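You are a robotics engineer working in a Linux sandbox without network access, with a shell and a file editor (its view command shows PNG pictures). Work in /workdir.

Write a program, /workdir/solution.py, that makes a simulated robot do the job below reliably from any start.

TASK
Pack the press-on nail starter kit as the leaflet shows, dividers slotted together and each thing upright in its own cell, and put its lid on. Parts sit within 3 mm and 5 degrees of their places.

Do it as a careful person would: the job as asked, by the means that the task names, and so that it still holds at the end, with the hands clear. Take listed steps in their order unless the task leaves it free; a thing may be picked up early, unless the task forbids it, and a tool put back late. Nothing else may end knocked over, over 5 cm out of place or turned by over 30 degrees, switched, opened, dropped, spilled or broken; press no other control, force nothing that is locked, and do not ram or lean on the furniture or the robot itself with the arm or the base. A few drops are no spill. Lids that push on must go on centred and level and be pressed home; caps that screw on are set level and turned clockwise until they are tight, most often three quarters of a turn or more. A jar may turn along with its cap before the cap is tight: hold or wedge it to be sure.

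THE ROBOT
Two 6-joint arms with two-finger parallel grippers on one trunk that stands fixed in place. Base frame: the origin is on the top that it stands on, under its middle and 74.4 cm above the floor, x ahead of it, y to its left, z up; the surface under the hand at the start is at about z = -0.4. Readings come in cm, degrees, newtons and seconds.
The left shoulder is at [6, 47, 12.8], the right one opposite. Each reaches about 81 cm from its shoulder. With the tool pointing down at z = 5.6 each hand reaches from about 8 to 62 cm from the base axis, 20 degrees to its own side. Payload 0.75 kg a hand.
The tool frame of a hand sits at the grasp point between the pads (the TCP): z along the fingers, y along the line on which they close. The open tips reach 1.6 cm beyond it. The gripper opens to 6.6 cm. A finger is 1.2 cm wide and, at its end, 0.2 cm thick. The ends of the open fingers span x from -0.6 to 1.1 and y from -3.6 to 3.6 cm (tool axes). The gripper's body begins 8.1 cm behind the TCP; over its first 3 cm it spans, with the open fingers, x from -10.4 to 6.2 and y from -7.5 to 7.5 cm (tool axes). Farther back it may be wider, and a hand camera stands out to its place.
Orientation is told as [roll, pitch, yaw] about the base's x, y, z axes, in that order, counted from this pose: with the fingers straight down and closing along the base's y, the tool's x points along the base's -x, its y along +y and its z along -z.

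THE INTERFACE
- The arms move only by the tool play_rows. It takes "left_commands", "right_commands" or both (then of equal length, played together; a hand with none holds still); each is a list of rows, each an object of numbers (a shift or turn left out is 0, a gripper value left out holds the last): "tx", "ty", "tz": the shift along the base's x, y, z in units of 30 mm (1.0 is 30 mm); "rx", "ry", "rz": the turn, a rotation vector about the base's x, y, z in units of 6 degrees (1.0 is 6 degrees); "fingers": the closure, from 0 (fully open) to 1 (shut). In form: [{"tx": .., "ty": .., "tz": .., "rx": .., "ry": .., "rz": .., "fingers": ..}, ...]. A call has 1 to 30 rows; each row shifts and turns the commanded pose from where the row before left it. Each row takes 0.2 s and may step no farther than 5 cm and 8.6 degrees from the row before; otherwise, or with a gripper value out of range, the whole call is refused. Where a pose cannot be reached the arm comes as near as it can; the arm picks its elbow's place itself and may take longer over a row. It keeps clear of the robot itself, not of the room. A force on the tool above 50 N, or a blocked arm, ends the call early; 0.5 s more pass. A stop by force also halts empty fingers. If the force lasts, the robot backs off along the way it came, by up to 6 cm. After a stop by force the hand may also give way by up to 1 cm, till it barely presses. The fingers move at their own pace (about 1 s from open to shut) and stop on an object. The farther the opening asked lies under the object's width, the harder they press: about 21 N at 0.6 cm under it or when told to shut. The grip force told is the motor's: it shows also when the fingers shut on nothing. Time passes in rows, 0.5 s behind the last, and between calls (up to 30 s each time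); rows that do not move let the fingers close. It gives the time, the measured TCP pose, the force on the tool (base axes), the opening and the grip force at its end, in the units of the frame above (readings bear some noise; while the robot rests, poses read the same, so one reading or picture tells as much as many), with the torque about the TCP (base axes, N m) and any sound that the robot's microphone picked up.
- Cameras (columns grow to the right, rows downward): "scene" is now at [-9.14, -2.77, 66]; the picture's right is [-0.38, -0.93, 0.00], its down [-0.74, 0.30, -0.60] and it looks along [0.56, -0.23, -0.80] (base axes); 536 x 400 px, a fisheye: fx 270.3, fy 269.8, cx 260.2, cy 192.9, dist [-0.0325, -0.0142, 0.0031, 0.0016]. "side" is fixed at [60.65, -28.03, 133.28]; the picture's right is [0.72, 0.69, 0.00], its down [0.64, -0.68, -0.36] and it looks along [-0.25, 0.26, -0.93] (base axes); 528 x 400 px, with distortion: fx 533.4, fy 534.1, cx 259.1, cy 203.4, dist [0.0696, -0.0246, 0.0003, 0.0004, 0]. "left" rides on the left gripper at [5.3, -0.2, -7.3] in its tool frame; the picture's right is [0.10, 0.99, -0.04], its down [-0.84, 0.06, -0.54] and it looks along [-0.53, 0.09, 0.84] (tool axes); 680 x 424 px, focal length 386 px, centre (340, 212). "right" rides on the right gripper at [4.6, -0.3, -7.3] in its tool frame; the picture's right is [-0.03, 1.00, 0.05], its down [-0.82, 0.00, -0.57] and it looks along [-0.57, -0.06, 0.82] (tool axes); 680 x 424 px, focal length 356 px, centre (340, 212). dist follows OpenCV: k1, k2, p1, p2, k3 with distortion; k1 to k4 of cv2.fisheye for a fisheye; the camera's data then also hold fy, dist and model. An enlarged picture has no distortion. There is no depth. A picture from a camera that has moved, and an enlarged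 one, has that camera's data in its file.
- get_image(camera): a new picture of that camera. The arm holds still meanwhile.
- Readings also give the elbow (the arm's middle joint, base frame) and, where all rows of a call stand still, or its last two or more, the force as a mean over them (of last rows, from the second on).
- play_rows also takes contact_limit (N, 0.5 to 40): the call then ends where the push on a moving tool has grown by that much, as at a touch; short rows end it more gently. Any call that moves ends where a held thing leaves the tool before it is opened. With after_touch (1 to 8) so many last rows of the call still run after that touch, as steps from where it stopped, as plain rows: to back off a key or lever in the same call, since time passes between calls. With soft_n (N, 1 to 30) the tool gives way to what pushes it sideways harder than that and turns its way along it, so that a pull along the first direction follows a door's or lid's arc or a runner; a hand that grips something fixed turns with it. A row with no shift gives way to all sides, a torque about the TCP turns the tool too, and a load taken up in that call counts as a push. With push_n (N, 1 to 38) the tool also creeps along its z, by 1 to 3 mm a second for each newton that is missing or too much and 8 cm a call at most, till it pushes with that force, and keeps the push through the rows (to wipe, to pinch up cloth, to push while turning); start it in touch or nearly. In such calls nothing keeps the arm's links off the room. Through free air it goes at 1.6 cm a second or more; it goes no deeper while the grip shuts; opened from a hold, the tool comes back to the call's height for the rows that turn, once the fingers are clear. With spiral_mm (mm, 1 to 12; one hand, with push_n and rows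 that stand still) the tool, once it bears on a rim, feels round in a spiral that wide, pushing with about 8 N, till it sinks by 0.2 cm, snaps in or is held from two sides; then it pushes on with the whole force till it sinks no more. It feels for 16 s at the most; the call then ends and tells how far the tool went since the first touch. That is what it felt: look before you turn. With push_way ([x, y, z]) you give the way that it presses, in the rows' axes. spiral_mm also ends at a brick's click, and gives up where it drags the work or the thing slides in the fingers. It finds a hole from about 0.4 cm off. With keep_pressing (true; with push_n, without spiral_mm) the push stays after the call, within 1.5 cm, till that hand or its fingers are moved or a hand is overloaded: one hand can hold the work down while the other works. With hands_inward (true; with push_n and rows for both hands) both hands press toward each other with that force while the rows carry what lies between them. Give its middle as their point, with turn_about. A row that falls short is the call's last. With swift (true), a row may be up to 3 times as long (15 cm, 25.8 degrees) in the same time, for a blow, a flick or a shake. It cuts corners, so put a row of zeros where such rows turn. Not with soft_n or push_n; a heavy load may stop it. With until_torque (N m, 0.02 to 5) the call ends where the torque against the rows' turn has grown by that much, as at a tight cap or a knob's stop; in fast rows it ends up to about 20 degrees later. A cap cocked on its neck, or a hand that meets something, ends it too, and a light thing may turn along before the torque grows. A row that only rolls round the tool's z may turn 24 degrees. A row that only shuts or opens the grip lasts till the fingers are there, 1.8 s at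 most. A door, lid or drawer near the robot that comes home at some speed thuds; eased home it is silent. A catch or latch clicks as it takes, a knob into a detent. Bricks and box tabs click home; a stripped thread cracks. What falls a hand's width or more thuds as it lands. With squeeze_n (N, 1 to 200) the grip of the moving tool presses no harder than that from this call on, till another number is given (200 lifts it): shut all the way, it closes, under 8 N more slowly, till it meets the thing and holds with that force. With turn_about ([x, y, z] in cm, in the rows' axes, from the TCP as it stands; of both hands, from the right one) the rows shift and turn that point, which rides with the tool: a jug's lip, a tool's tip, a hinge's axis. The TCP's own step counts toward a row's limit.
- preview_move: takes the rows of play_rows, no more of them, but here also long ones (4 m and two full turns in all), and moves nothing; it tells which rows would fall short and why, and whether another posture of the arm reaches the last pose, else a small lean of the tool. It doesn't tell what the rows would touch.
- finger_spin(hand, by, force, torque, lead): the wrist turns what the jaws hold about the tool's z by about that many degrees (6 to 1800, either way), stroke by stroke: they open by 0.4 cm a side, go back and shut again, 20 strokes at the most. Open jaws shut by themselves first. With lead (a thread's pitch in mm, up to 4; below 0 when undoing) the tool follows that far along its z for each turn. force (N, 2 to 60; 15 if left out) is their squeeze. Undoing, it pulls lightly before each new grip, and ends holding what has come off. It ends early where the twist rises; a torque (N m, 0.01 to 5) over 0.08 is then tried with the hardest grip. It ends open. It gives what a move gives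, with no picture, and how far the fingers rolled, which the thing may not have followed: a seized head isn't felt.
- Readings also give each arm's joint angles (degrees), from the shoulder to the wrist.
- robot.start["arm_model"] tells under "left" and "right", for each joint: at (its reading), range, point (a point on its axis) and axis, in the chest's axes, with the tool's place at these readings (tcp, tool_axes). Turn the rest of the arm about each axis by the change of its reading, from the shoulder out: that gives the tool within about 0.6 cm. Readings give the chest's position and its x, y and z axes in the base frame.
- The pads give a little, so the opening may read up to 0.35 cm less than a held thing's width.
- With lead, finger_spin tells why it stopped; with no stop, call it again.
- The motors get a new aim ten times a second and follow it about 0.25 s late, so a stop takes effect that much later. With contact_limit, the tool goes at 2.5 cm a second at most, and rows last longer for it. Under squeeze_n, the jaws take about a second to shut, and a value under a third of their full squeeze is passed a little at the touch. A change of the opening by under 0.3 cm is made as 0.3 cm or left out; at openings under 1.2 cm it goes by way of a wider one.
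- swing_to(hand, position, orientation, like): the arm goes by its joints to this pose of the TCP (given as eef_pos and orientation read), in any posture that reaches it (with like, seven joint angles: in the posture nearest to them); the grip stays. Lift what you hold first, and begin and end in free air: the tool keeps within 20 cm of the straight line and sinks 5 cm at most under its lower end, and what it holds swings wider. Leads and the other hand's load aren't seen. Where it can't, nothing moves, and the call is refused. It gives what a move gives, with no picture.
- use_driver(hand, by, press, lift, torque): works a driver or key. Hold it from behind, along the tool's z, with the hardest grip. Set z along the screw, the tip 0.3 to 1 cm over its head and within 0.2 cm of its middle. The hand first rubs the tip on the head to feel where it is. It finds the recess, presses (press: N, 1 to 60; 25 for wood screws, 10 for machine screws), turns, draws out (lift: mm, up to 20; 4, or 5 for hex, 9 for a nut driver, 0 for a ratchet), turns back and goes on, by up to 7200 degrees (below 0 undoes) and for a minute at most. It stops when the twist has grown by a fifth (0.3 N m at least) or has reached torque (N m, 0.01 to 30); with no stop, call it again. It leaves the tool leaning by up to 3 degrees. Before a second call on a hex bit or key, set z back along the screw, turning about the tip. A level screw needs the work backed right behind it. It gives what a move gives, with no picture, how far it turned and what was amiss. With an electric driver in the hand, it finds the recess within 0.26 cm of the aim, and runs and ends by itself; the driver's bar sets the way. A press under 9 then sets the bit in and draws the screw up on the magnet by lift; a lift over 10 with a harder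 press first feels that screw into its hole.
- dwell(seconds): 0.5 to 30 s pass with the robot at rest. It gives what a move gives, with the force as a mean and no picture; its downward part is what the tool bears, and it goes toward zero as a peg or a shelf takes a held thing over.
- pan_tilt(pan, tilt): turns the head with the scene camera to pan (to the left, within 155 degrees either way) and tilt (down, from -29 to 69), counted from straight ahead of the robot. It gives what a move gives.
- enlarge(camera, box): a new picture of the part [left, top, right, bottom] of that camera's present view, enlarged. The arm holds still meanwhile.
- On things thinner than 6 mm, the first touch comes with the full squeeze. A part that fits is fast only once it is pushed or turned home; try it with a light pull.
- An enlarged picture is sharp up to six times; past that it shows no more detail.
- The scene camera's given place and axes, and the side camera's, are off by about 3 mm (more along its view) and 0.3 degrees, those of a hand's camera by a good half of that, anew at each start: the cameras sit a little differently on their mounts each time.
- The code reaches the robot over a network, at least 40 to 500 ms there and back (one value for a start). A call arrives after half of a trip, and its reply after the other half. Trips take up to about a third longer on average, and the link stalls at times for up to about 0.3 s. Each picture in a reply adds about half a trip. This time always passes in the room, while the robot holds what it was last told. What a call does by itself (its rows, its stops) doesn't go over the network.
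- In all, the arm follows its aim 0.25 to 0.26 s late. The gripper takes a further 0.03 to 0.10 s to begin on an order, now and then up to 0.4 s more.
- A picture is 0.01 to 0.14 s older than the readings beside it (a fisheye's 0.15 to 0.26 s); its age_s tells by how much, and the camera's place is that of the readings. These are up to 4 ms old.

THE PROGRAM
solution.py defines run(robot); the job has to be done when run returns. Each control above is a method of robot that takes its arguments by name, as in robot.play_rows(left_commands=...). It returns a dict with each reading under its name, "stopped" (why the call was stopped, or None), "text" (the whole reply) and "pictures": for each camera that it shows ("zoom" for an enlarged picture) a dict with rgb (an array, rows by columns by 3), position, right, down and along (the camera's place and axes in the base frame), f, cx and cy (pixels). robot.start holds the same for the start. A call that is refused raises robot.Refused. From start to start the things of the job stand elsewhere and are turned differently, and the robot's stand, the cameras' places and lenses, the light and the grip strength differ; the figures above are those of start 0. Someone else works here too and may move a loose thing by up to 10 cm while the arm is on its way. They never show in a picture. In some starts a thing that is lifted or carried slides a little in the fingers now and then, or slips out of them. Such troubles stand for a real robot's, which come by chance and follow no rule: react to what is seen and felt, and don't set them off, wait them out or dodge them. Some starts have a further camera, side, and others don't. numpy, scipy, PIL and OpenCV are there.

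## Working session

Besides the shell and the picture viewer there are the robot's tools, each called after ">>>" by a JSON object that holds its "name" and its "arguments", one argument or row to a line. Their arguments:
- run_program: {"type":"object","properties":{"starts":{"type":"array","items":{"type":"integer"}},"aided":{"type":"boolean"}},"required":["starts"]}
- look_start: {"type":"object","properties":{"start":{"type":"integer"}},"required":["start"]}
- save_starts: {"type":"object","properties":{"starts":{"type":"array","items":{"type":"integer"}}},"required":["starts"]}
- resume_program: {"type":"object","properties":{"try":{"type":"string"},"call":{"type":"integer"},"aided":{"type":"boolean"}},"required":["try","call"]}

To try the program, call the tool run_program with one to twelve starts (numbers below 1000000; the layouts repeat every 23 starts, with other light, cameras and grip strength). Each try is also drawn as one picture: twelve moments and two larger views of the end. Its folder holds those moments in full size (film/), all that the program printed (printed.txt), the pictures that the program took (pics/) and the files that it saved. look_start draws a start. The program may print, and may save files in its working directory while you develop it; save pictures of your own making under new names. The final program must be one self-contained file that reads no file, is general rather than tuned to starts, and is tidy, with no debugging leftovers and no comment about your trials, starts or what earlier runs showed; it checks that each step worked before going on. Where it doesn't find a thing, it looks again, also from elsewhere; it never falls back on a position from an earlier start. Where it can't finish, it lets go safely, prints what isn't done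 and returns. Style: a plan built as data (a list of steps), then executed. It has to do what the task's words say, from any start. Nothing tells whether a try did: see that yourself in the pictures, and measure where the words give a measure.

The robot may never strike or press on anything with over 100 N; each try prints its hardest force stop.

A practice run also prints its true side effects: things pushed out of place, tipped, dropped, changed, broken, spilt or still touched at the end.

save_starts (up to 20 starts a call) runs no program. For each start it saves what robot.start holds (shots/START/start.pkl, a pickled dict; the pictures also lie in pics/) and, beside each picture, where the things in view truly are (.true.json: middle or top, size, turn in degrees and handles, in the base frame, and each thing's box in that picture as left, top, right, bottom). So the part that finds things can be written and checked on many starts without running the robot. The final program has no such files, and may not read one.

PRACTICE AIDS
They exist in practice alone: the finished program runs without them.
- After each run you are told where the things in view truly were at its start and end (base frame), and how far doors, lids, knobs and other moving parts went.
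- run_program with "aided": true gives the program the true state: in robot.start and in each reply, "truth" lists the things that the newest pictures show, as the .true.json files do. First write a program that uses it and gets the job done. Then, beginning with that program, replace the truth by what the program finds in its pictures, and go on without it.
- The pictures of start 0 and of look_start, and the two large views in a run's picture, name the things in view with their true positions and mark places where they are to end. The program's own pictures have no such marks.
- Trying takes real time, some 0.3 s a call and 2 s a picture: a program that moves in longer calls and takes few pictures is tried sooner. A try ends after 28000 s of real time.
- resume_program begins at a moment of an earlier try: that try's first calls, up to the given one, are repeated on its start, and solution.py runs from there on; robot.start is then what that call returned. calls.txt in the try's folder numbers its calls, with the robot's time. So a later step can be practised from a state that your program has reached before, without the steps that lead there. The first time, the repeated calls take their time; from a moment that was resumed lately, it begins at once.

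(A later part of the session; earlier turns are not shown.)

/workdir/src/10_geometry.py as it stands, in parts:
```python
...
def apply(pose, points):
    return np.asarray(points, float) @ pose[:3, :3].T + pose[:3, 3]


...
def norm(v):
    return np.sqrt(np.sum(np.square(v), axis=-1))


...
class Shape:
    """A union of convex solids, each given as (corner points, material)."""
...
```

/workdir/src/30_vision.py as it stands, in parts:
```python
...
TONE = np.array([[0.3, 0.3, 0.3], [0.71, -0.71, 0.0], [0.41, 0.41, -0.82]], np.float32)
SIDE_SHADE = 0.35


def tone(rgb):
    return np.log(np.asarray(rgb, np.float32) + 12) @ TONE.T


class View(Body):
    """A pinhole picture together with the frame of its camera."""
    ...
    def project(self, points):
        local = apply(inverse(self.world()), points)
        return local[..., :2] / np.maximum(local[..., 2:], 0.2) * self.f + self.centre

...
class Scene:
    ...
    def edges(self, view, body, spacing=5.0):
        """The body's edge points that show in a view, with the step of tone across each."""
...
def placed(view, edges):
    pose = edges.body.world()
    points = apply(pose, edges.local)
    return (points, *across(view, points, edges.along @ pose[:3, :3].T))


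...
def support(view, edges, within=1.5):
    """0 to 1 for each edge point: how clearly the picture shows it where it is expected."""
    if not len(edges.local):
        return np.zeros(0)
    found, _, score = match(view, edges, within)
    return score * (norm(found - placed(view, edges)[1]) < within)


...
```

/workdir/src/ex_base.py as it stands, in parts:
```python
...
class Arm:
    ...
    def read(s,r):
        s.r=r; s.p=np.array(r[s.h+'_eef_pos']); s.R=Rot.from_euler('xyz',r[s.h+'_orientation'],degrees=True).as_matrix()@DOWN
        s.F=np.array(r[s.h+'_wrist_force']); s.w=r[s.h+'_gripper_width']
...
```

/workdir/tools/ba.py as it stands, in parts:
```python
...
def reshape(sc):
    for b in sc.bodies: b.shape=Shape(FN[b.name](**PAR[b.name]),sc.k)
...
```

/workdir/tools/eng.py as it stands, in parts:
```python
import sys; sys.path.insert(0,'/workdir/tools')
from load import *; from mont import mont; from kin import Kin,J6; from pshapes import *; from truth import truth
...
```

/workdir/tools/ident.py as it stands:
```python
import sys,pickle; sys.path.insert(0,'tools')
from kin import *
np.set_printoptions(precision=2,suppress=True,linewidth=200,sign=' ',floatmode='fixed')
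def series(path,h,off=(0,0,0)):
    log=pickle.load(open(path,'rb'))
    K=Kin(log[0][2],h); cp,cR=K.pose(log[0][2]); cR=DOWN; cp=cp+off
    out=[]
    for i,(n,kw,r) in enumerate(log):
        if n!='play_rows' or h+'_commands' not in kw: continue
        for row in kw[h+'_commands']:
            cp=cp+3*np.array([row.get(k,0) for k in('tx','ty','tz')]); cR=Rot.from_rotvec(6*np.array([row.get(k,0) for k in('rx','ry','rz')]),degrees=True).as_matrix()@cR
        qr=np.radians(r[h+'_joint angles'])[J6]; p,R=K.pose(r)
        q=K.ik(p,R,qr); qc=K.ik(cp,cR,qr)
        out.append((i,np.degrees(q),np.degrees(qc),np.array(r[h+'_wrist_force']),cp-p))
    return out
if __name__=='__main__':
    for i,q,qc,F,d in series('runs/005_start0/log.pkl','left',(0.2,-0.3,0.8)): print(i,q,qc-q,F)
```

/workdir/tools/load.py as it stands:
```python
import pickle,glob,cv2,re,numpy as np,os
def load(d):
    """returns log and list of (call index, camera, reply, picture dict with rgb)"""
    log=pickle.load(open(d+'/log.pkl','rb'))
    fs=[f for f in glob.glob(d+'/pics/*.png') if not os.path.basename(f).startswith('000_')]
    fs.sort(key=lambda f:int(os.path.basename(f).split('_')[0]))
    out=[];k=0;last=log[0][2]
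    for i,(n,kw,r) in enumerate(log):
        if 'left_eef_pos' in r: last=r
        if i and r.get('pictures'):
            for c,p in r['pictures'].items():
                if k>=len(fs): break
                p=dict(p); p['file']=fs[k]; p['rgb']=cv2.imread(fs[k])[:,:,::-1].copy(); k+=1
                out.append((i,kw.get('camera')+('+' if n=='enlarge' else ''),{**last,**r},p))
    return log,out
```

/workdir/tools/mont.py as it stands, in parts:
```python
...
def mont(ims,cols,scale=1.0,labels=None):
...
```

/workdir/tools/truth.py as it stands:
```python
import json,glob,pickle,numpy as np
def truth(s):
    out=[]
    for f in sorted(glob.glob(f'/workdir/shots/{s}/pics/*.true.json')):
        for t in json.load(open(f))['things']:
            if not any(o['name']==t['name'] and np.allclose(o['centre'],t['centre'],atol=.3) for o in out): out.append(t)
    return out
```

```bash
cd /workdir && python3 - <<'E'
import sys; sys.path.insert(0,'tools')
from ident import *
log=pickle.load(open('runs/008_start0/log.pkl','rb'))
S=series('runs/008_start0/log.pkl','left',(0,0,.85)); q0=S[0][1]; p0=np.array(log[1][2]['left_eef_pos'])
for i,q,qc,F,d in S:
    if i in(2,12,26,34,42,47,55): print()
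    print(i,log[i][2]['clock'],' '.join('%d'%round(v*100) for v in q-q0),'|',' '.join('%d'%round(v*100) for v in log[i][2]['left_eef_pos']-p0),'|',F.round().astype(int))
E
```

```text
1 2.6 0 0 0 0 0 0 | 0 0 0 | [ 2 -5  1]

2 3.6 -1 -2 4 0 -2 -1 | 0 1 -1 | [ 2 -4  2]
3 4.6 -1 -2 4 0 -2 -1 | 0 1 -1 | [ 2 -4  1]
4 5.6 -1 -2 4 0 -2 -1 | 0 1 -1 | [ 2 -5  2]
5 6.7 -1 -2 4 0 -2 -1 | 0 1 -1 | [ 2 -4  1]
6 7.7 -1 -2 4 0 -2 -1 | 0 1 -1 | [ 2 -4  1]
7 8.7 -1 -2 4 0 -2 -1 | 0 1 -1 | [ 1 -4  1]
8 9.7 -1 -2 4 0 -2 -1 | 0 1 -1 | [ 1 -5  2]
9 10.7 -1 -2 4 0 -2 -1 | 0 1 -1 | [ 2 -3  1]
10 11.7 -1 -2 4 0 -2 -1 | 0 1 -1 | [ 2 -4  1]
11 12.7 -1 -2 4 0 -2 -1 | 0 1 -1 | [ 2 -2  0]

12 13.7 -1 -2 4 0 -2 -1 | 0 1 -1 | [ 1 -3  0]
13 14.7 0 0 2 0 -2 0 | 0 0 -1 | [ 2 -3  0]
14 15.7 0 0 2 0 -2 0 | 0 0 -1 | [ 1 -3  0]
15 16.7 0 0 2 0 -2 0 | 0 0 -1 | [ 0 -1  0]
16 17.8 0 0 2 0 -2 0 | 0 0 -1 | [ 0 -2  1]
17 18.8 -12 -2 8 0 -6 -12 | 7 4 -3 | [ 0 -2  0]
18 19.8 -16 -3 9 -1 -6 -16 | 9 5 -3 | [ 0 -1  1]
19 20.8 -16 -3 9 -1 -6 -16 | 9 5 -3 | [ 0  0  0]
20 21.8 -41 3 5 -1 -7 -31 | 25 8 -4 | [ 0  0  0]
21 22.8 -46 3 4 -1 -7 -46 | 28 9 -4 | [-1 -1  0]
22 23.8 -63 0 7 -2 -8 -53 | 38 14 -4 | [-1  1 -1]
23 24.9 -63 0 7 -2 -8 -53 | 38 14 -4 | [ 0  1 -1]
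24 25.9 -63 0 6 -2 -6 -53 | 38 14 -3 | [ 0  1 -1]
25 26.9 -80 -1 3 -2 -2 -70 | 48 18 -1 | [-1  2 -1]

26 29.7 -97 -1 7 -3 -6 -87 | 58 22 -3 | [-1  2 -1]
27 32.5 -108 0 4 -3 -4 -98 | 65 24 -2 | [-2  3 -2]
28 35.3 -117 -2 0 0 -8 -107 | 70 23 1 | [-2  3 -3]
29 38.1 -133 4 -19 0 5 -123 | 81 23 7 | [-2  4 -3]
30 40.9 -154 2 -11 -1 -1 -154 | 93 29 4 | [-2  4 -2]
31 44.0 -174 8 -52 6 17 -175 | 107 22 22 | [-1  4 -1]
32 46.8 -171 3 -47 0 3 -171 | 108 20 22 | [-2  2  0]
33 49.6 -191 5 -49 -1 3 -201 | 120 24 22 | [-3  5 -1]

34 50.6 -227 12 -55 8 7 -227 | 139 29 21 | [-2  5 -2]
35 51.6 -270 34 -74 3 12 -270 | 169 32 16 | [-2  5 -2]
36 52.6 -295 44 -78 2 6 -295 | 186 34 12 | [-2  4 -1]
37 53.6 -329 61 -106 5 7 -330 | 210 30 15 | [-3  5 -2]
38 54.6 -346 77 -120 5 7 -346 | 223 27 13 | [-2  4 -2]
39 55.6 -377 99 -146 4 11 -377 | 246 24 12 | [-3  4 -2]
40 56.6 -407 104 -157 3 16 -407 | 265 29 14 | [-2  3 -2]
41 57.6 -436 131 -182 3 15 -436 | 288 24 10 | [-1  4 -2]

42 58.7 -436 131 -182 3 15 -436 | 288 24 10 | [-2  4 -3]
43 59.9 -451 130 -183 6 8 -452 | 297 25 11 | [-3  3 -2]
44 61.1 -453 135 -189 6 9 -453 | 299 23 11 | [-1  2  0]
45 62.3 -452 131 -185 1 -5 -451 | 301 21 11 | [-1  1 -1]
46 63.5 -449 130 -184 6 -14 -449 | 299 17 11 | [ 0  0  0]

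47 64.5 -451 129 -183 5 -14 -451 | 300 18 11 | [-2  4 -2]
48 65.5 -451 129 -183 5 -14 -451 | 300 18 11 | [-2  4 -2]
49 66.5 -476 129 -184 5 -13 -476 | 315 25 12 | [-2  4 -1]
50 67.6 -475 130 -186 5 -12 -475 | 315 24 12 | [-3  3 -2]
51 68.6 -496 130 -191 9 -16 -496 | 327 26 15 | [-2  3 -3]
52 69.7 -496 130 -191 9 -16 -496 | 327 26 15 | [-2  4 -2]
53 70.8 -504 134 -194 4 -8 -514 | 333 30 14 | [-4  4 -2]
54 71.8 -504 134 -194 4 -8 -514 | 333 30 14 | [-4  4 -2]

55 72.8 -502 166 -225 -13 5 -500 | 342 21 9 | [-2  4 -1]
56 73.8 -506 171 -234 -8 21 -505 | 342 23 10 | [-1  2 -2]
57 74.8 -501 169 -230 -16 17 -459 | 342 23 10 | [-2  3 -2]
58 75.8 -501 169 -230 -16 17 -459 | 342 23 10 | [-2  3 -2]
59 76.8 -503 169 -231 -15 17 -421 | 343 23 10 | [-1  3 -3]
60 77.8 -504 168 -229 -14 17 -382 | 343 24 10 | [-2  3 -1]
61 78.8 -506 169 -230 -14 17 -344 | 344 24 10 | [-2  4 -2]
62 79.8 -507 169 -230 -13 17 -315 | 344 24 10 | [-1  2 -1]
```

```bash
cd /workdir && cat > tools/t5.py <<'E'
from eng import *
import glob
def mosaic(views,f=800):
    ref=views[0]
    c=ref.project(np.array([[x,y,z] for x,y,z in((4,-44,0),(4,44,0),(72,0,28))])); c=(c-ref.centre)/ref.f*f
    lo,hi=c.min(0),c.max(0); size=tuple((hi-lo).astype(int))
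    out=None
    for v in views:
        k=f/v.f; M=np.c_[np.eye(2)*k,-lo-k*v.centre]
        w=cv2.warpAffine(v.rgb,M,size); m=cv2.warpAffine(v.clear,M,size)>.99
        if out is None: out=w; base=w.copy()
        else:
            g=np.median((base[m]+1)/(w[m]+1),0); out[m]=w[m]*g; print(round(v.f),g,end=' ')
    print()
    return out
ims=[]
for s in(11,16):
    log,P=load(f'runs/007_start{s}')
    V=[View(p) for i,c,r,p in P if c=='scene+']
    ims.append(np.clip(mosaic(V),0,255).astype('u1')[:,:,::-1])
cv2.imwrite('pics/m.png',mont(ims,1,1)); print(ims[0].shape)
E
python3 tools/t5.py
```

```text
657 [ 1.00  1.01  1.01] 811 [ 1.00  1.02  1.02] 625 [ 1.00  1.03  1.03] 800 [ 1.01  1.03  1.03] 915 [ 1.01  1.02  1.02] 773 [ 1.00  1.03  1.03] 
603 [ 1.02  1.02  1.03] 746 [ 1.04  1.04  1.05] 572 [ 1.04  1.05  1.05] 736 [ 1.04  1.05  1.05] 842 [ 1.03  1.04  1.05] 710 [ 1.04  1.04  1.05] 
(817, 1149, 3)
```

View /workdir/pics/m.png

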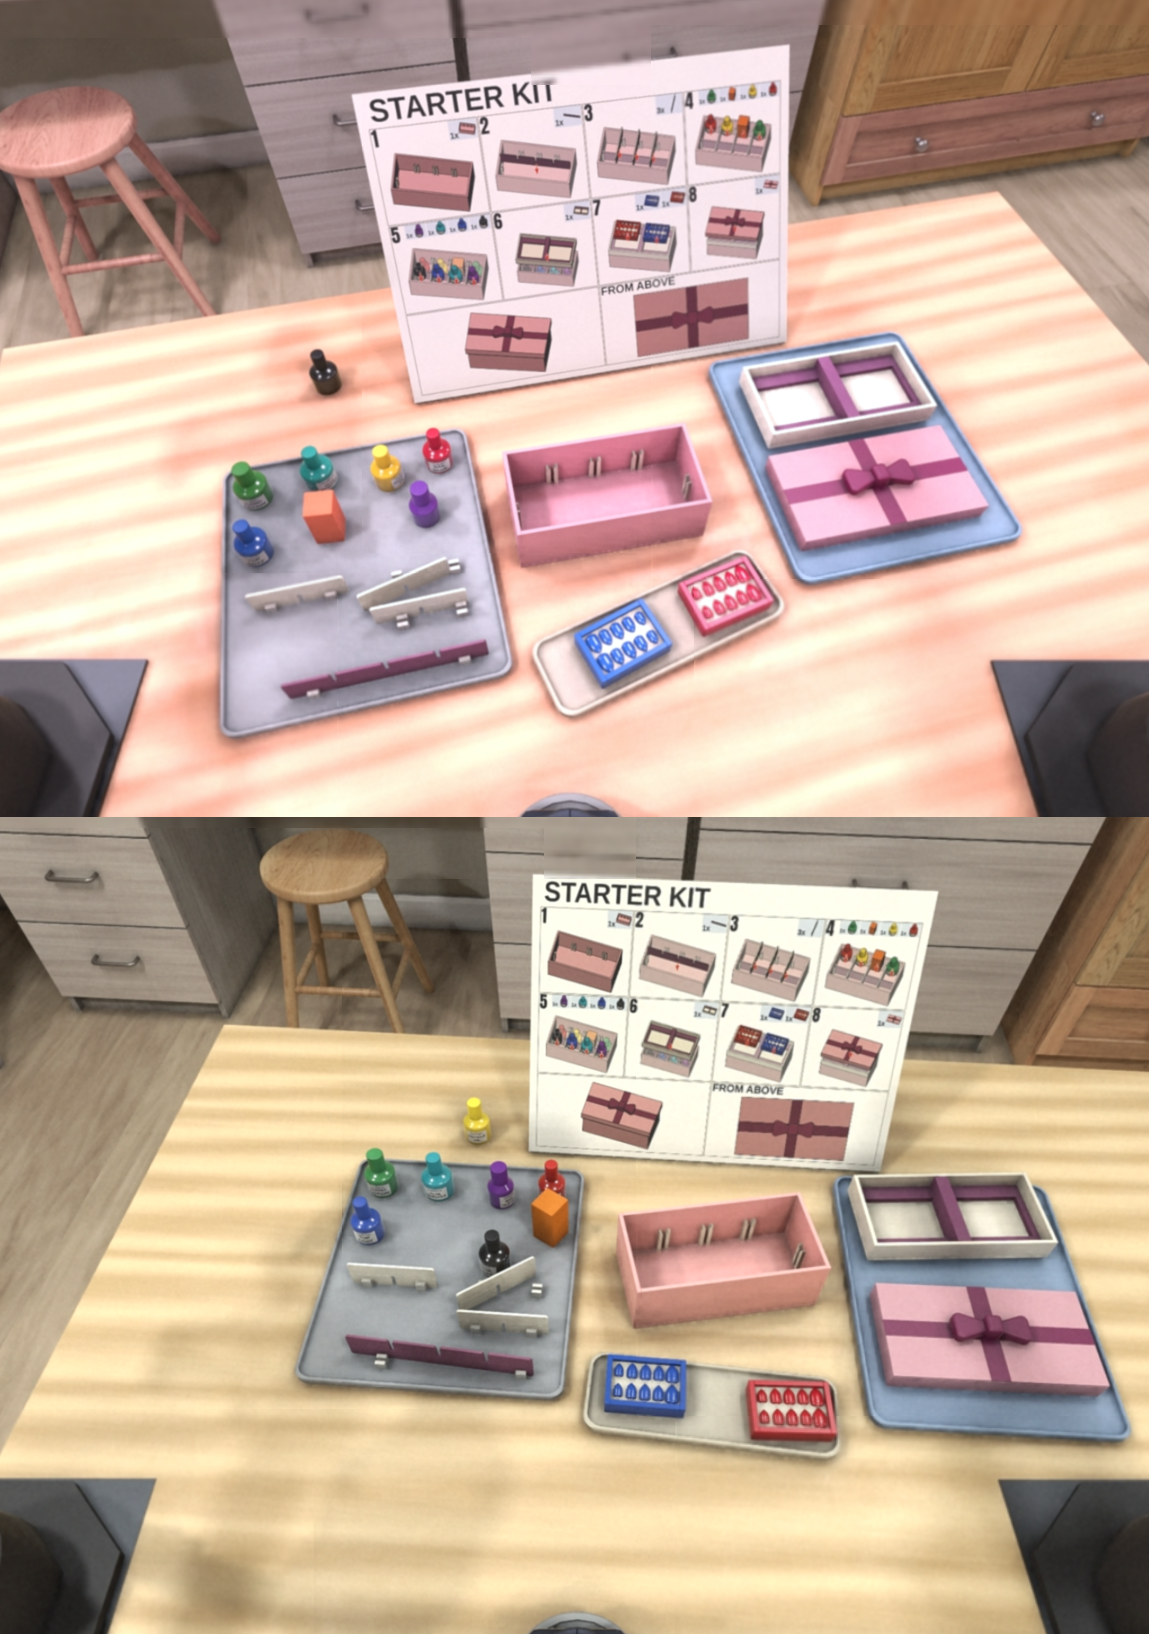

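```bash
cd /workdir && python3 - <<'E'
import sys; sys.path.insert(0,'tools')
from truth import *
import collections
np.set_printoptions(precision=3,suppress=True,linewidth=200)
R=collections.defaultdict(list); H=collections.defaultdict(list)
for s in list(range(38))+[39]:
    T=truth(s); b=[t for t in T if 'box' in t['name']][0]; l=[t for t in T if 'lid' in t['name']]
    sc=(b['size'][0]+b['size'][1]+(l[0]['size'][0] if l else 0))/(19+9.8+19.8*len(l))
    for t in T:
        R[t['name']].append(np.r_[t['size'],t['foot_top_z'][1]-t['foot_top_z'][0]]/sc); H[t['name']].append(t['foot_top_z'][0]-b['foot_top_z'][0])
    if s<23:
        c=np.array(b['centre'][:2]); a=np.radians(b['yaw']); u=np.array([np.cos(a),np.sin(a)])
        cs=[t['centre'][:2] for t in T if 'case' in t['name']]
        print(s,c,b['yaw'],'L',np.array([np.linalg.norm(c+u*k-[6,47]) for k in(-6.6,0,6.6)]).round(),'R',np.array([np.linalg.norm(c+u*k-[6,-47]) for k in(-6.6,0,6.6)]).round(),cs,[t['name'][:9] for t in T if t['foot_top_z'][0]-b['foot_top_z'][0]<.3][1:])
for k in R: h=np.array(H[k]); print(k,np.mean(R[k],0),np.std(R[k],0),h[h>.3].mean().round(3) if (h>.3).any() else '',h.max().round(2))
E
```

```text
0 [34.3  2.1] -92.0 L [48. 53. 59.] R [63. 57. 51.] [[21.6, 11.1]] ['top coat ']
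1 [31.8 -2.4] -100.0 L [51. 56. 61.] R [58. 52. 45.] [[20.0, 6.3]] ['mini oil ']
2 [34.3 -2.4] -77.0 L [51. 57. 63.] R [58. 53. 48.] [[19.6, -1.7]] ['glitter v']
3 [30.6 -0.8] -94.0 L [48. 54. 60.] R [58. 52. 46.] [[18.1, 3.0]] ['base coat']
4 [38.6 -7.6] -89.0 L [58. 64. 69.] R [56. 51. 46.] [[24.5, -13.4]] ['base coat']
5 [28.4 -2.6] -96.0 L [49. 54. 60.] R [56. 50. 44.] [[15.5, -9.0]] ['mini loti']
6 [32.6 -4.4] -92.0 L [52. 58. 64.] R [56. 50. 45.] [[16.6, 3.4]] ['mini remo']
7 [34.1  4.7] -93.0 L [46. 51. 56.] R [65. 59. 53.] [[21.4, 10.7]] ['glitter v']
8 [35.7 -9.5] -107.0 L [59. 64. 69.] R [54. 48. 42.] [[20.5, -3.2]] ['mini remo']
9 [29.6 -2.6] -106.0 L [50. 55. 60.] R [57. 50. 44.] [[13.7, 6.5]] ['glitter v']
10 [32.8  3.3] -85.0 L [45. 51. 57.] R [63. 57. 52.] [[17.9, -2.2]] ['glitter v']
11 [31.9 -3.1] -79.0 L [50. 56. 63.] R [56. 51. 46.] [[22.2, -13.7]] ['base coat']
12 [34.3  2.7] -62.0 L [46. 53. 59.] R [61. 57. 54.] [[22.6, -2.4]] ['mini oil ']
13 [38.7  1.1] -93.0 L [51. 56. 62.] R [64. 58. 53.] [[25.1, 6.5]] ['mini remo']
14 [31.1 -1.2] -108.0 L [50. 54. 59.] R [59. 52. 46.] [[17.2, -4.8]] ['mini loti']
15 [33.9 -5.4] -104.0 L [55. 59. 64.] R [56. 50. 44.] [[16.0, -5.8]] []
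16 [ 38.  -13.8] -81.0 L [62. 69. 75.] R [50. 46. 42.] [[22.5, -18.9]] ['mini oil ']
17 [29.5  1. ] -81.0 L [45. 52. 58.] R [59. 53. 48.] [[21.5, -9.8]] ['mini remo']
18 [34.1 -5. ] -90.0 L [53. 59. 65.] R [56. 51. 45.] [[18.3, -0.6]] ['mini remo']
19 [33.5 -2.7] -108.0 L [53. 57. 61.] R [59. 52. 46.] [[21.1, 3.7]] ['glitter v']
20 [30.6  0.7] -93.0 L [47. 52. 58.] R [60. 54. 48.] [[17.8, 5.5]] ['mini oil ']
21 [26.1 -1.8] -102.0 L [47. 53. 58.] R [56. 49. 43.] [[12.1, -7.8]] ['mini oil ']
22 [30.6  1.2] -109.0 L [48. 52. 57.] R [61. 54. 48.] [[17.2, -3.2]] ['glitter v']
starter kit box [18.997  9.802  6.594  6.588] [0.029 0.028 0.029 0.033]  0.0
long divider [18.056  0.209  3.206  3.187] [0.029 0.004 0.028 0.044] 0.585 0.6
short divider [8.863 0.209 3.206 3.187] [0.032 0.004 0.028 0.044] 0.585 0.6
upper tier [18.997  9.802  3.107  3.104] [0.029 0.028 0.028 0.045] 0.592 0.7
bow lid [19.8   10.608  3.907  3.91 ] [0.023 0.027 0.029 0.041] 0.592 0.7
mini glue bottle [3.002 3.002 5.497 5.499] [0.029 0.029 0.027 0.03 ] 0.585 0.6
mini oil bottle [3.107 3.107 5.497 5.505] [0.028 0.028 0.027 0.033] 0.581 0.6
mini buffer block [2.799 2.799 5.497 5.499] [0.03  0.03  0.027 0.03 ] 0.585 0.6
mini lotion bottle [3.401 3.401 5.497 5.505] [0.03  0.03  0.027 0.037] 0.583 0.6
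base coat bottle [3.206 3.206 5.497 5.499] [0.028 0.028 0.027 0.03 ] 0.588 0.6
top coat bottle [3.206 3.206 5.497 5.499] [0.028 0.028 0.027 0.03 ] 0.589 0.6
mini remover bottle [3.401 3.401 5.497 5.505] [0.03  0.03  0.027 0.033] 0.581 0.6
glitter vial [2.903 2.903 5.497 5.499] [0.029 0.029 0.027 0.03 ] 0.583 0.6
nail case [7.402 5.197 1.9   1.916] [0.031 0.03  0.025 0.038] 0.6 0.7
```

```bash
cd /workdir && cat > src/20_shapes.py <<'E'


# ---------------------------------------------------------------- the kit

# The kit's sizes are nominal; all are multiplied by one scale that is measured on the box.
COLOURS = {
    "pink": (221, 160, 179), "rib": (200, 180, 172), "cream": (218, 213, 204), "plum": (126, 66, 106),
    "rose": (228, 172, 190), "ribbon": (148, 68, 112), "red": (205, 48, 55), "yellow": (220, 190, 60),
    "orange": (235, 118, 55), "green": (65, 150, 72), "black": (50, 48, 50), "blue": (58, 100, 190),
    "teal": (52, 160, 160), "purple": (130, 64, 175), "paper": (235, 235, 230), "finger": (40, 38, 38),
}
FLOOR, RIM, PITCH, TRAY = 0.4, 6.6, 4.6, 0.6
SIDES = (1, -1)


def block(x, y, z, material=None):
    return list(itertools.product(x, y, z)), material


def walls(x, y, inner_x, inner_y, z, material):
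    return ([block((-x, x), (s * inner_y, s * y), z, material) for s in SIDES]
            + [block((s * inner_x, s * x), (-inner_y, inner_y), z, material) for s in SIDES])


def prism(outline, y, material):
    return [(x, side, z) for x, z in outline for side in y], material


def turned(outline, material):
    return [(r * np.cos(a), r * np.sin(a), z) for r, z in outline for a in np.arange(20) * np.pi / 10], material


def box_solids():
    solids = walls(9.5, 4.9, 9.1, 4.5, (0, 6.58), "pink") + [block((-9.1, 9.1), (-4.5, 4.5), (0, FLOOR), "pink")]
    rib = [(0.185, FLOOR), (0.585, FLOOR), (0.585, 3.58), (0.37, 3.58), (0.185, 3.0)]
    for s, t in itertools.product(SIDES, SIDES):
        solids += [prism([(k * PITCH + s * a, z) for a, z in rib], (t * 4.1, t * 4.5), "rib") for k in (-1, 0, 1)]
        solids.append(([(t * x, s * a, z) for a, z in rib for x in (8.7, 9.1)], "rib"))
    return solids


def long_divider_solids():
    def flank(slot, s):
        return [(slot + s * 0.19, 1.55), (slot + s * 0.19, 2.86), (slot + s * 0.32, 3.18)]
    outlines = [flank(0, s) + flank(s * PITCH, -s) for s in SIDES]
    outlines += [flank(s * PITCH, s) + [(s * 9.02, 1.55), (s * 9.02, 3.18)] for s in SIDES]
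    outlines.append(itertools.product((-9.02, 9.02), (0, 1.55)))
    return [prism(outline, (-0.125, 0.125), "plum") for outline in outlines]


def short_divider_solids():
    return ([block((-4.42, 4.42), (-0.125, 0.125), (1.62, 3.17), "cream")]
            + [block((s * 0.19, s * 4.42), (-0.125, 0.125), (0, 1.62), "cream") for s in SIDES])


def tier_solids():
    return (walls(9.5, 4.9, 9.1, 4.5, (0.45, 3.05), "cream") + walls(9.1, 4.5, 8.4, 2.76, (0.8, 1.44), "plum")
            + [block((-9.0, 9.0), (-4.4, 4.4), (0, 0.8), "cream"),
               block((-0.7, 0.7), (-4.5, 4.5), (0.8, 3.05), "plum")])


def lid_solids():
    wing = [(0.78, 0.6), (3.1, 1.41), (3.5, 1.1)]
    return ([block((-9.9, 9.9), (-5.3, 5.3), (0, 2.1), "rose"),
             block((-9.9, 9.9), (-0.9, 0.9), (2.1, 2.12), "ribbon"),
             block((-0.9, 0.9), (-5.3, 5.3), (2.1, 2.12), "ribbon"),
             block((-0.78, 0.78), (-0.91, 0.91), (2.1, 3.82), "ribbon")]
            + [([(s * x, t * y, z) for x, y in wing for t in SIDES for z in (2.1, 3.2)], "ribbon") for s in SIDES])


# A grip: where the fingertips' middle is on the part, the yaw of the pads' plane, the width.
Grip = namedtuple("Grip", "x z yaw width")
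# A mark: the patch by which a part is first spotted: material, height, half length, half width.
Mark = namedtuple("Mark", "material z length width")
# turns: how often the part looks the same in a full turn; 0 if it is round.
Kind = namedtuple("Kind", "solids turns mark grips")


def bottle(colour, body, cap):
    solids = [turned([(body, 0), (body, 2.67)], colour), turned([(body, 2.67), (0.75, 3.27)], colour),
              turned([(cap, 3.27), (cap, 5.44)], colour)]
    return Kind(solids, 0, Mark(colour, 3.0, 1.2, 1.2), [Grip(0, 3.9, 0, 2 * cap)])


def case(colour):
    solids = walls(3.7, 2.6, 3.22, 2.12, (0, 1.87), colour) + [block((-3.22, 3.22), (-2.12, 2.12), (0, 1.46), "cream")]
    return Kind(solids, 2, Mark(colour, 1.5, 3.7, 2.6), [Grip(0, 1.0, 0, 5.2)])


SHORT_DIVIDER = Kind(short_divider_solids(), 2, Mark("cream", 3.2, 4.4, 0.12),
                     [Grip(x, 1.7, 0, 0.24) for x in (-2.2, -1.6, 1.6, 2.2)])
KINDS = {
    "box": Kind(box_solids(), 2, Mark("pink", 3.5, 9.5, 5.5), []),
    "lid": Kind(lid_solids(), 2, Mark("rose", 2.1, 9.9, 5.3), [Grip(0, 2.5, 0, 1.82)]),
    "upper tier": Kind(tier_solids(), 2, Mark("plum", 2.0, 9.1, 4.5), [Grip(0, 1.6, 90 * DEG, 1.4)]),
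    "red case": case("red"),
    "blue case": case("blue"),
    "long divider": Kind(long_divider_solids(), 2, Mark("plum", 1.6, 9.0, 0.4),
                         [Grip(x, 1.4, 0, 0.24) for x in (-3.0, -1.6, 1.6, 3.0)]),
    "buffer block": Kind([block((-1.38, 1.38), (-1.38, 1.38), (0, 5.43), "orange")], 4,
                         Mark("orange", 3.0, 1.4, 1.4), [Grip(0, 3.9, 0, 2.8)]),
    "glue": bottle("red", 1.45, 0.68),
    "oil": bottle("yellow", 1.52, 0.78),
    "lotion": bottle("green", 1.65, 0.87),
    "base coat": bottle("black", 1.54, 0.72),
    "top coat": bottle("blue", 1.54, 0.72),
    "remover": bottle("teal", 1.64, 0.77),
    "glitter": bottle("purple", 1.42, 0.88),
    "short divider 1": SHORT_DIVIDER,
    "short divider 2": SHORT_DIVIDER,
    "short divider 3": SHORT_DIVIDER,
}


class Part(Body):
    """A thing of the kit. Its origin is in the middle of its foot, x along its length."""

    def __init__(self, name, scale):
        self.kind = KINDS[name]
        super().__init__(np.eye(4), Shape(self.kind.solids, scale), name=name)
E
python3 - <<'E'
import re
s=open('/workdir/src/30_vision.py').read()
s=s.replace("SIDE_SHADE = 0.35\n","SIDE_SHADE = 0.35\nPIXEL_NOISE = 1.5\nMAP_CORNER, MAP_SIZE, MAP_CELL = np.array([0.0, -52.0]), np.array([74.0, 104.0]), 0.5\n")
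open('/workdir/src/30_vision.py','w').write(s)
E
cat > tools/dev.py <<'E'
import sys,glob,time,os; sys.path.insert(0,'/workdir/tools')
from load import load; from mont import mont; from truth import truth
for _f in sorted(glob.glob('/workdir/src/[0-9]*.py')): exec(compile(open(_f).read(),_f,'exec'))
np.set_printoptions(precision=2,suppress=True,linewidth=200,sign=' ',floatmode='fixed',legacy='1.25')
NAMES={'starter kit box':'box','bow lid':'lid','mini glue bottle':'glue','mini oil bottle':'oil','mini buffer block':'buffer block','mini lotion bottle':'lotion','base coat bottle':'base coat','top coat bottle':'top coat','mini remover bottle':'remover','glitter vial':'glitter','nail case':'red case'}
def true_poses(s):
    out={};k=0
    for t in truth(s):
        n=NAMES.get(t['name'],t['name'])
        if n=='short divider': k+=1; n+=f' {k}'
        out[n]=at(*t['centre'][:2],t['foot_top_z'][0],t['yaw']*DEG)
        if n=='box': sc=t['size'][0]/19
    return out,sc
def draw(scene,v,bodies,sc=1,mask=True):
    im=v.rgb[:,:,::-1]
    im=cv2.resize(np.clip(im,0,255).astype('u1'),None,fx=sc,fy=sc)
    if mask:
        cs,_=cv2.findContours(cv2.resize((v.clear<.5).astype('u1'),None,fx=sc,fy=sc),cv2.RETR_LIST,cv2.CHAIN_APPROX_SIMPLE); cv2.drawContours(im,cs,-1,(0,255,255),1)
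    for b in bodies:
        e=scene.edges(v,b); s=support(v,e)
        for p,q in zip(placed(v,e)[1],s): cv2.circle(im,tuple(int(x) for x in np.rint(((p+.5)*sc-.5)*8)),8,(0,255,0) if q>.3 else (255,0,0),-1,cv2.LINE_AA,3)
    return im
def save(ims,cols=2,sc=1,labels=None): cv2.imwrite('/workdir/pics/m.png',mont(ims,cols,sc,labels)); print('written')
RUNS=[2,3,4,7,9,10,11,12,13,15,16]
def zooms(s):
    log,P=load(f'/workdir/runs/007_start{s}'); return [p for i,c,r,p in P if c=='scene+']
E
cat > tools/t6.py <<'E'
from dev import *
import pickle
print(set((pickle.load(open(f,'rb'))['pictures']['scene']['model']) for f in glob.glob('shots/*/start.pkl')))
def mosaic(ps,f=800):
    views=[View(p) for p in ps]; ref=views[0]
    c=ref.project(np.array([[x,y,z] for x,y,z in((4,-44,0),(4,44,0),(72,0,28))])); c=(c-ref.centre)/ref.f*f
    lo,hi=c.min(0),c.max(0); size=tuple((hi-lo).astype(int)); out=None
    for v,p in zip(views,ps):
        k=f/v.f; M=np.c_[np.eye(2)*k,-lo-k*v.centre]
        w=cv2.warpAffine(p['rgb'].astype('f4'),M,size); m=cv2.warpAffine(v.clear,M,size)>.99
        if out is None: out=w; base=w.copy()
        else: out[m]=w[m]*np.median((base[m]+1)/(w[m]+1),0)
    return View({**ps[0],'rgb':out,'f':f,'cx':.5-lo[0],'cy':.5-lo[1]})
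A={};ims=[]
for s in RUNS:
    v=mosaic(zooms(s)); T,sc=true_poses(s); t=tone(v.rgb)
    def med(P,r=2): p=np.rint(v.project(np.array(P,float))).astype(int); return np.median(t[p[1]-r:p[1]+r+1,p[0]-r:p[0]+r+1].reshape(-1,3),0)
    d={}
    for n,P in(('box',(0,2,.4)),('lid',(6,3,2.1)),('upper tier',(0,0,3)),('long divider',(2,0,1.6)),('buffer block',(0,0,3)),('red case',(3.45,0,1.9))): d[n]=med(apply(T[n],np.array(P)*sc))
    for n in list(KINDS)[7:14]: d[n]=med(apply(T[n],[0,0,3]),7)
    d['plate']=(med([14.5,38.5,0.3],4)+med([14.5,-38.5,0.3],4))/2
    p=np.rint(v.project(np.array([[58,20,26],[48,-25,6]]))).astype(int); R=t[p[0,1]:p[1,1],p[0,0]:p[1,0]].reshape(-1,3); d['paper']=np.median(R[R[:,0]>np.percentile(R[:,0],70)],0)
    for k in d: A.setdefault(k,[]).append(d[k])
    c=np.rint(v.project(apply(T['box'],[0,0,0])+[19,0,14])).astype(int); ims.append(np.clip(v.rgb[max(0,c[1]-200):c[1]+200,c[0]-280:c[0]+280,::-1],0,255).astype('u1'))
for k in A:
    a=np.array(A[k]); m=(a-A['paper']).mean(0)+tone(COLOURS['paper']); print('%-13s'%k,(np.exp(np.linalg.solve(TONE,m))-12).round().astype(int),a.std(0),(a-A['plate']).std(0),(a-A['paper']).std(0))
save(ims,4,.8,RUNS)
E
python3 tools/t6.py
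```

```text
{'fisheye'}
box           [ 224  167  178] [ 0.10  0.05  0.06] [ 0.09  0.04  0.03] [ 0.07  0.03  0.03]
lid           [ 240  205  214] [ 0.07  0.05  0.05] [ 0.09  0.06  0.03] [ 0.08  0.05  0.03]
upper tier    [ 160  111  143] [ 0.14  0.07  0.05] [ 0.14  0.05  0.03] [ 0.14  0.05  0.03]
long divider  [ 80  53  66] [ 0.20  0.06  0.06] [ 0.22  0.04  0.03] [ 0.21  0.04  0.04]
buffer block  [ 178   97   57] [ 0.25  0.09  0.21] [ 0.23  0.07  0.19] [ 0.23  0.07  0.19]
red case      [ 187  113  112] [ 0.24  0.24  0.10] [ 0.19  0.25  0.10] [ 0.25  0.25  0.10]
glue          [ 166   50   53] [ 0.13  0.11  0.17] [ 0.15  0.10  0.17] [ 0.14  0.10  0.17]
oil           [ 194  166   53] [ 0.11  0.05  0.22] [ 0.14  0.03  0.22] [ 0.12  0.02  0.22]
lotion        [  58  112   63] [ 0.09  0.07  0.08] [ 0.15  0.06  0.05] [ 0.11  0.06  0.06]
base coat     [ 45  44  42] [ 0.09  0.05  0.07] [ 0.09  0.03  0.05] [ 0.09  0.03  0.05]
top coat      [  54   77  144] [ 0.09  0.05  0.08] [ 0.14  0.04  0.06] [ 0.10  0.04  0.07]
remover       [  48  129  129] [ 0.11  0.11  0.11] [ 0.13  0.10  0.09] [ 0.12  0.10  0.10]
glitter       [ 101   57  123] [ 0.11  0.04  0.09] [ 0.17  0.05  0.05] [ 0.14  0.04  0.05]
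plate         [  93   97  103] [ 0.12  0.04  0.05] [ 0.00  0.00  0.00] [ 0.09  0.01  0.02]
paper         [ 235  235  230] [ 0.07  0.04  0.05] [ 0.09  0.01  0.02] [ 0.00  0.00  0.00]
written
```

View /workdir/pics/m.png

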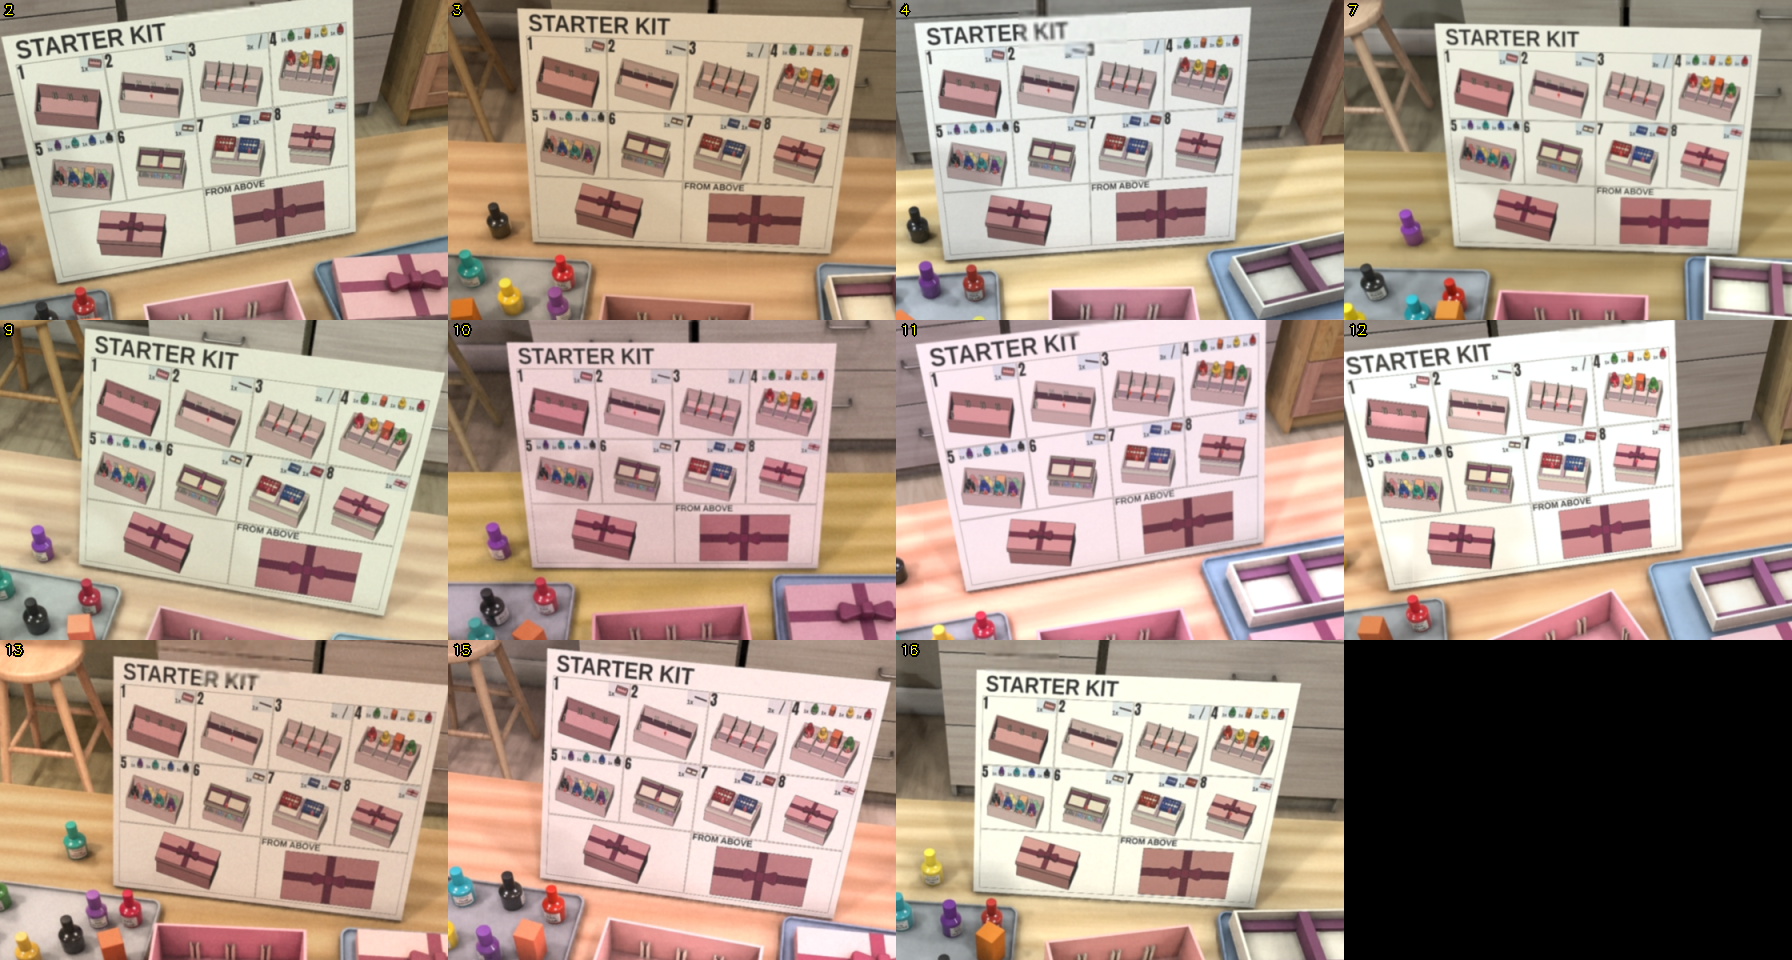

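```bash
cd /workdir && sed -n '/^def mosaic/,/return View/p' tools/t6.py > tools/mos.py && cat > tools/t7.py <<'E'
from dev import *
exec(open('tools/mos.py').read())
from scipy.optimize import least_squares
W=[]
for s in RUNS:
    v=mosaic(zooms(s)); T,sc=true_poses(s); t=tone(v.rgb); z=T['box'][2,3]
    p=np.rint(v.project(np.array([[58,20,26],[48,-25,6]]))).astype(int); R=t[p[0,1]:p[1,1],p[0,0]:p[1,0]].reshape(-1,3); pa=np.median(R[R[:,0]>np.percentile(R[:,0],70)],0)
    m=(norm((t-pa)/[.2,.04,.06])<1).astype('u1'); m=cv2.morphologyEx(m,cv2.MORPH_OPEN,np.ones((3,3)))
    c=max(cv2.findContours(m,cv2.RETR_EXTERNAL,cv2.CHAIN_APPROX_NONE)[0],key=cv2.contourArea)
    q=cv2.approxPolyN(cv2.convexHull(c),4).reshape(4,2).astype(float); q=q[np.argsort(np.arctan2(*(q-q.mean(0)).T[::-1]))]
    def cor(x): return apply(at(x[0],x[1],z,x[2]),[[a*x[3],h*x[4]*np.sin(x[5]),h*x[4]*np.cos(x[5])] for a,h in((-1,1),(1,1),(1,0),(-1,0))])
    r=least_squares(lambda x:(v.project(cor(x))-q).ravel(),[45,0,-1.57,18,28,.3]); x=r.x
    print(s,round(sc,3),x*[1,1,57.3,1,1,57.3],round(r.cost,1))
    if r.cost<3 and abs(x[5]*57.3-15)<15:
        w=cv2.warpPerspective(v.rgb,cv2.getPerspectiveTransform(q.astype('f4'),np.float32([[0,0],[1000,0],[1000,750],[0,750]])),(1000,750)); W.append(w/np.median(w,(0,1))*230)
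save([np.clip(np.median(W,0),0,255).astype('u1')[:,:,::-1]],1)
E
python3 tools/t7.py
```

```text
2 0.953 [ 50.09  -0.83 -77.02  20.95  30.06  29.16] 0.1
3 0.932 [ 48.05  -2.03 -93.03  20.12  28.78  29.43] 0.1
4 0.942 [ 55.52  -4.38 -84.76  20.87  29.81  30.05] 1.1
7 0.942 [ 51.62   1.54 -91.42  19.68  27.78  28.57] 5.2
9 0.942 [  43.27   -3.29 -102.18   20.39   29.24   29.58] 0.7
10 0.958 [ 50.38   3.60 -91.44  19.62  27.99  28.18] 18.5
11 0.926 [ 49.64  -3.36 -78.00  20.93  29.92  29.88] 0.2
12 0.947 [ 51.46   7.18 -79.40  20.38  29.16  28.82] 0.2
13 0.995 [ 53.29  -3.05 -99.41  20.33  29.18  29.02] 0.4
15 0.984 [  50.22   -6.57 -105.37   20.32   28.70   28.41] 340.6
16 0.963 [ 53.35 -14.20 -94.72  19.56  27.93  29.36] 0.0
written
```

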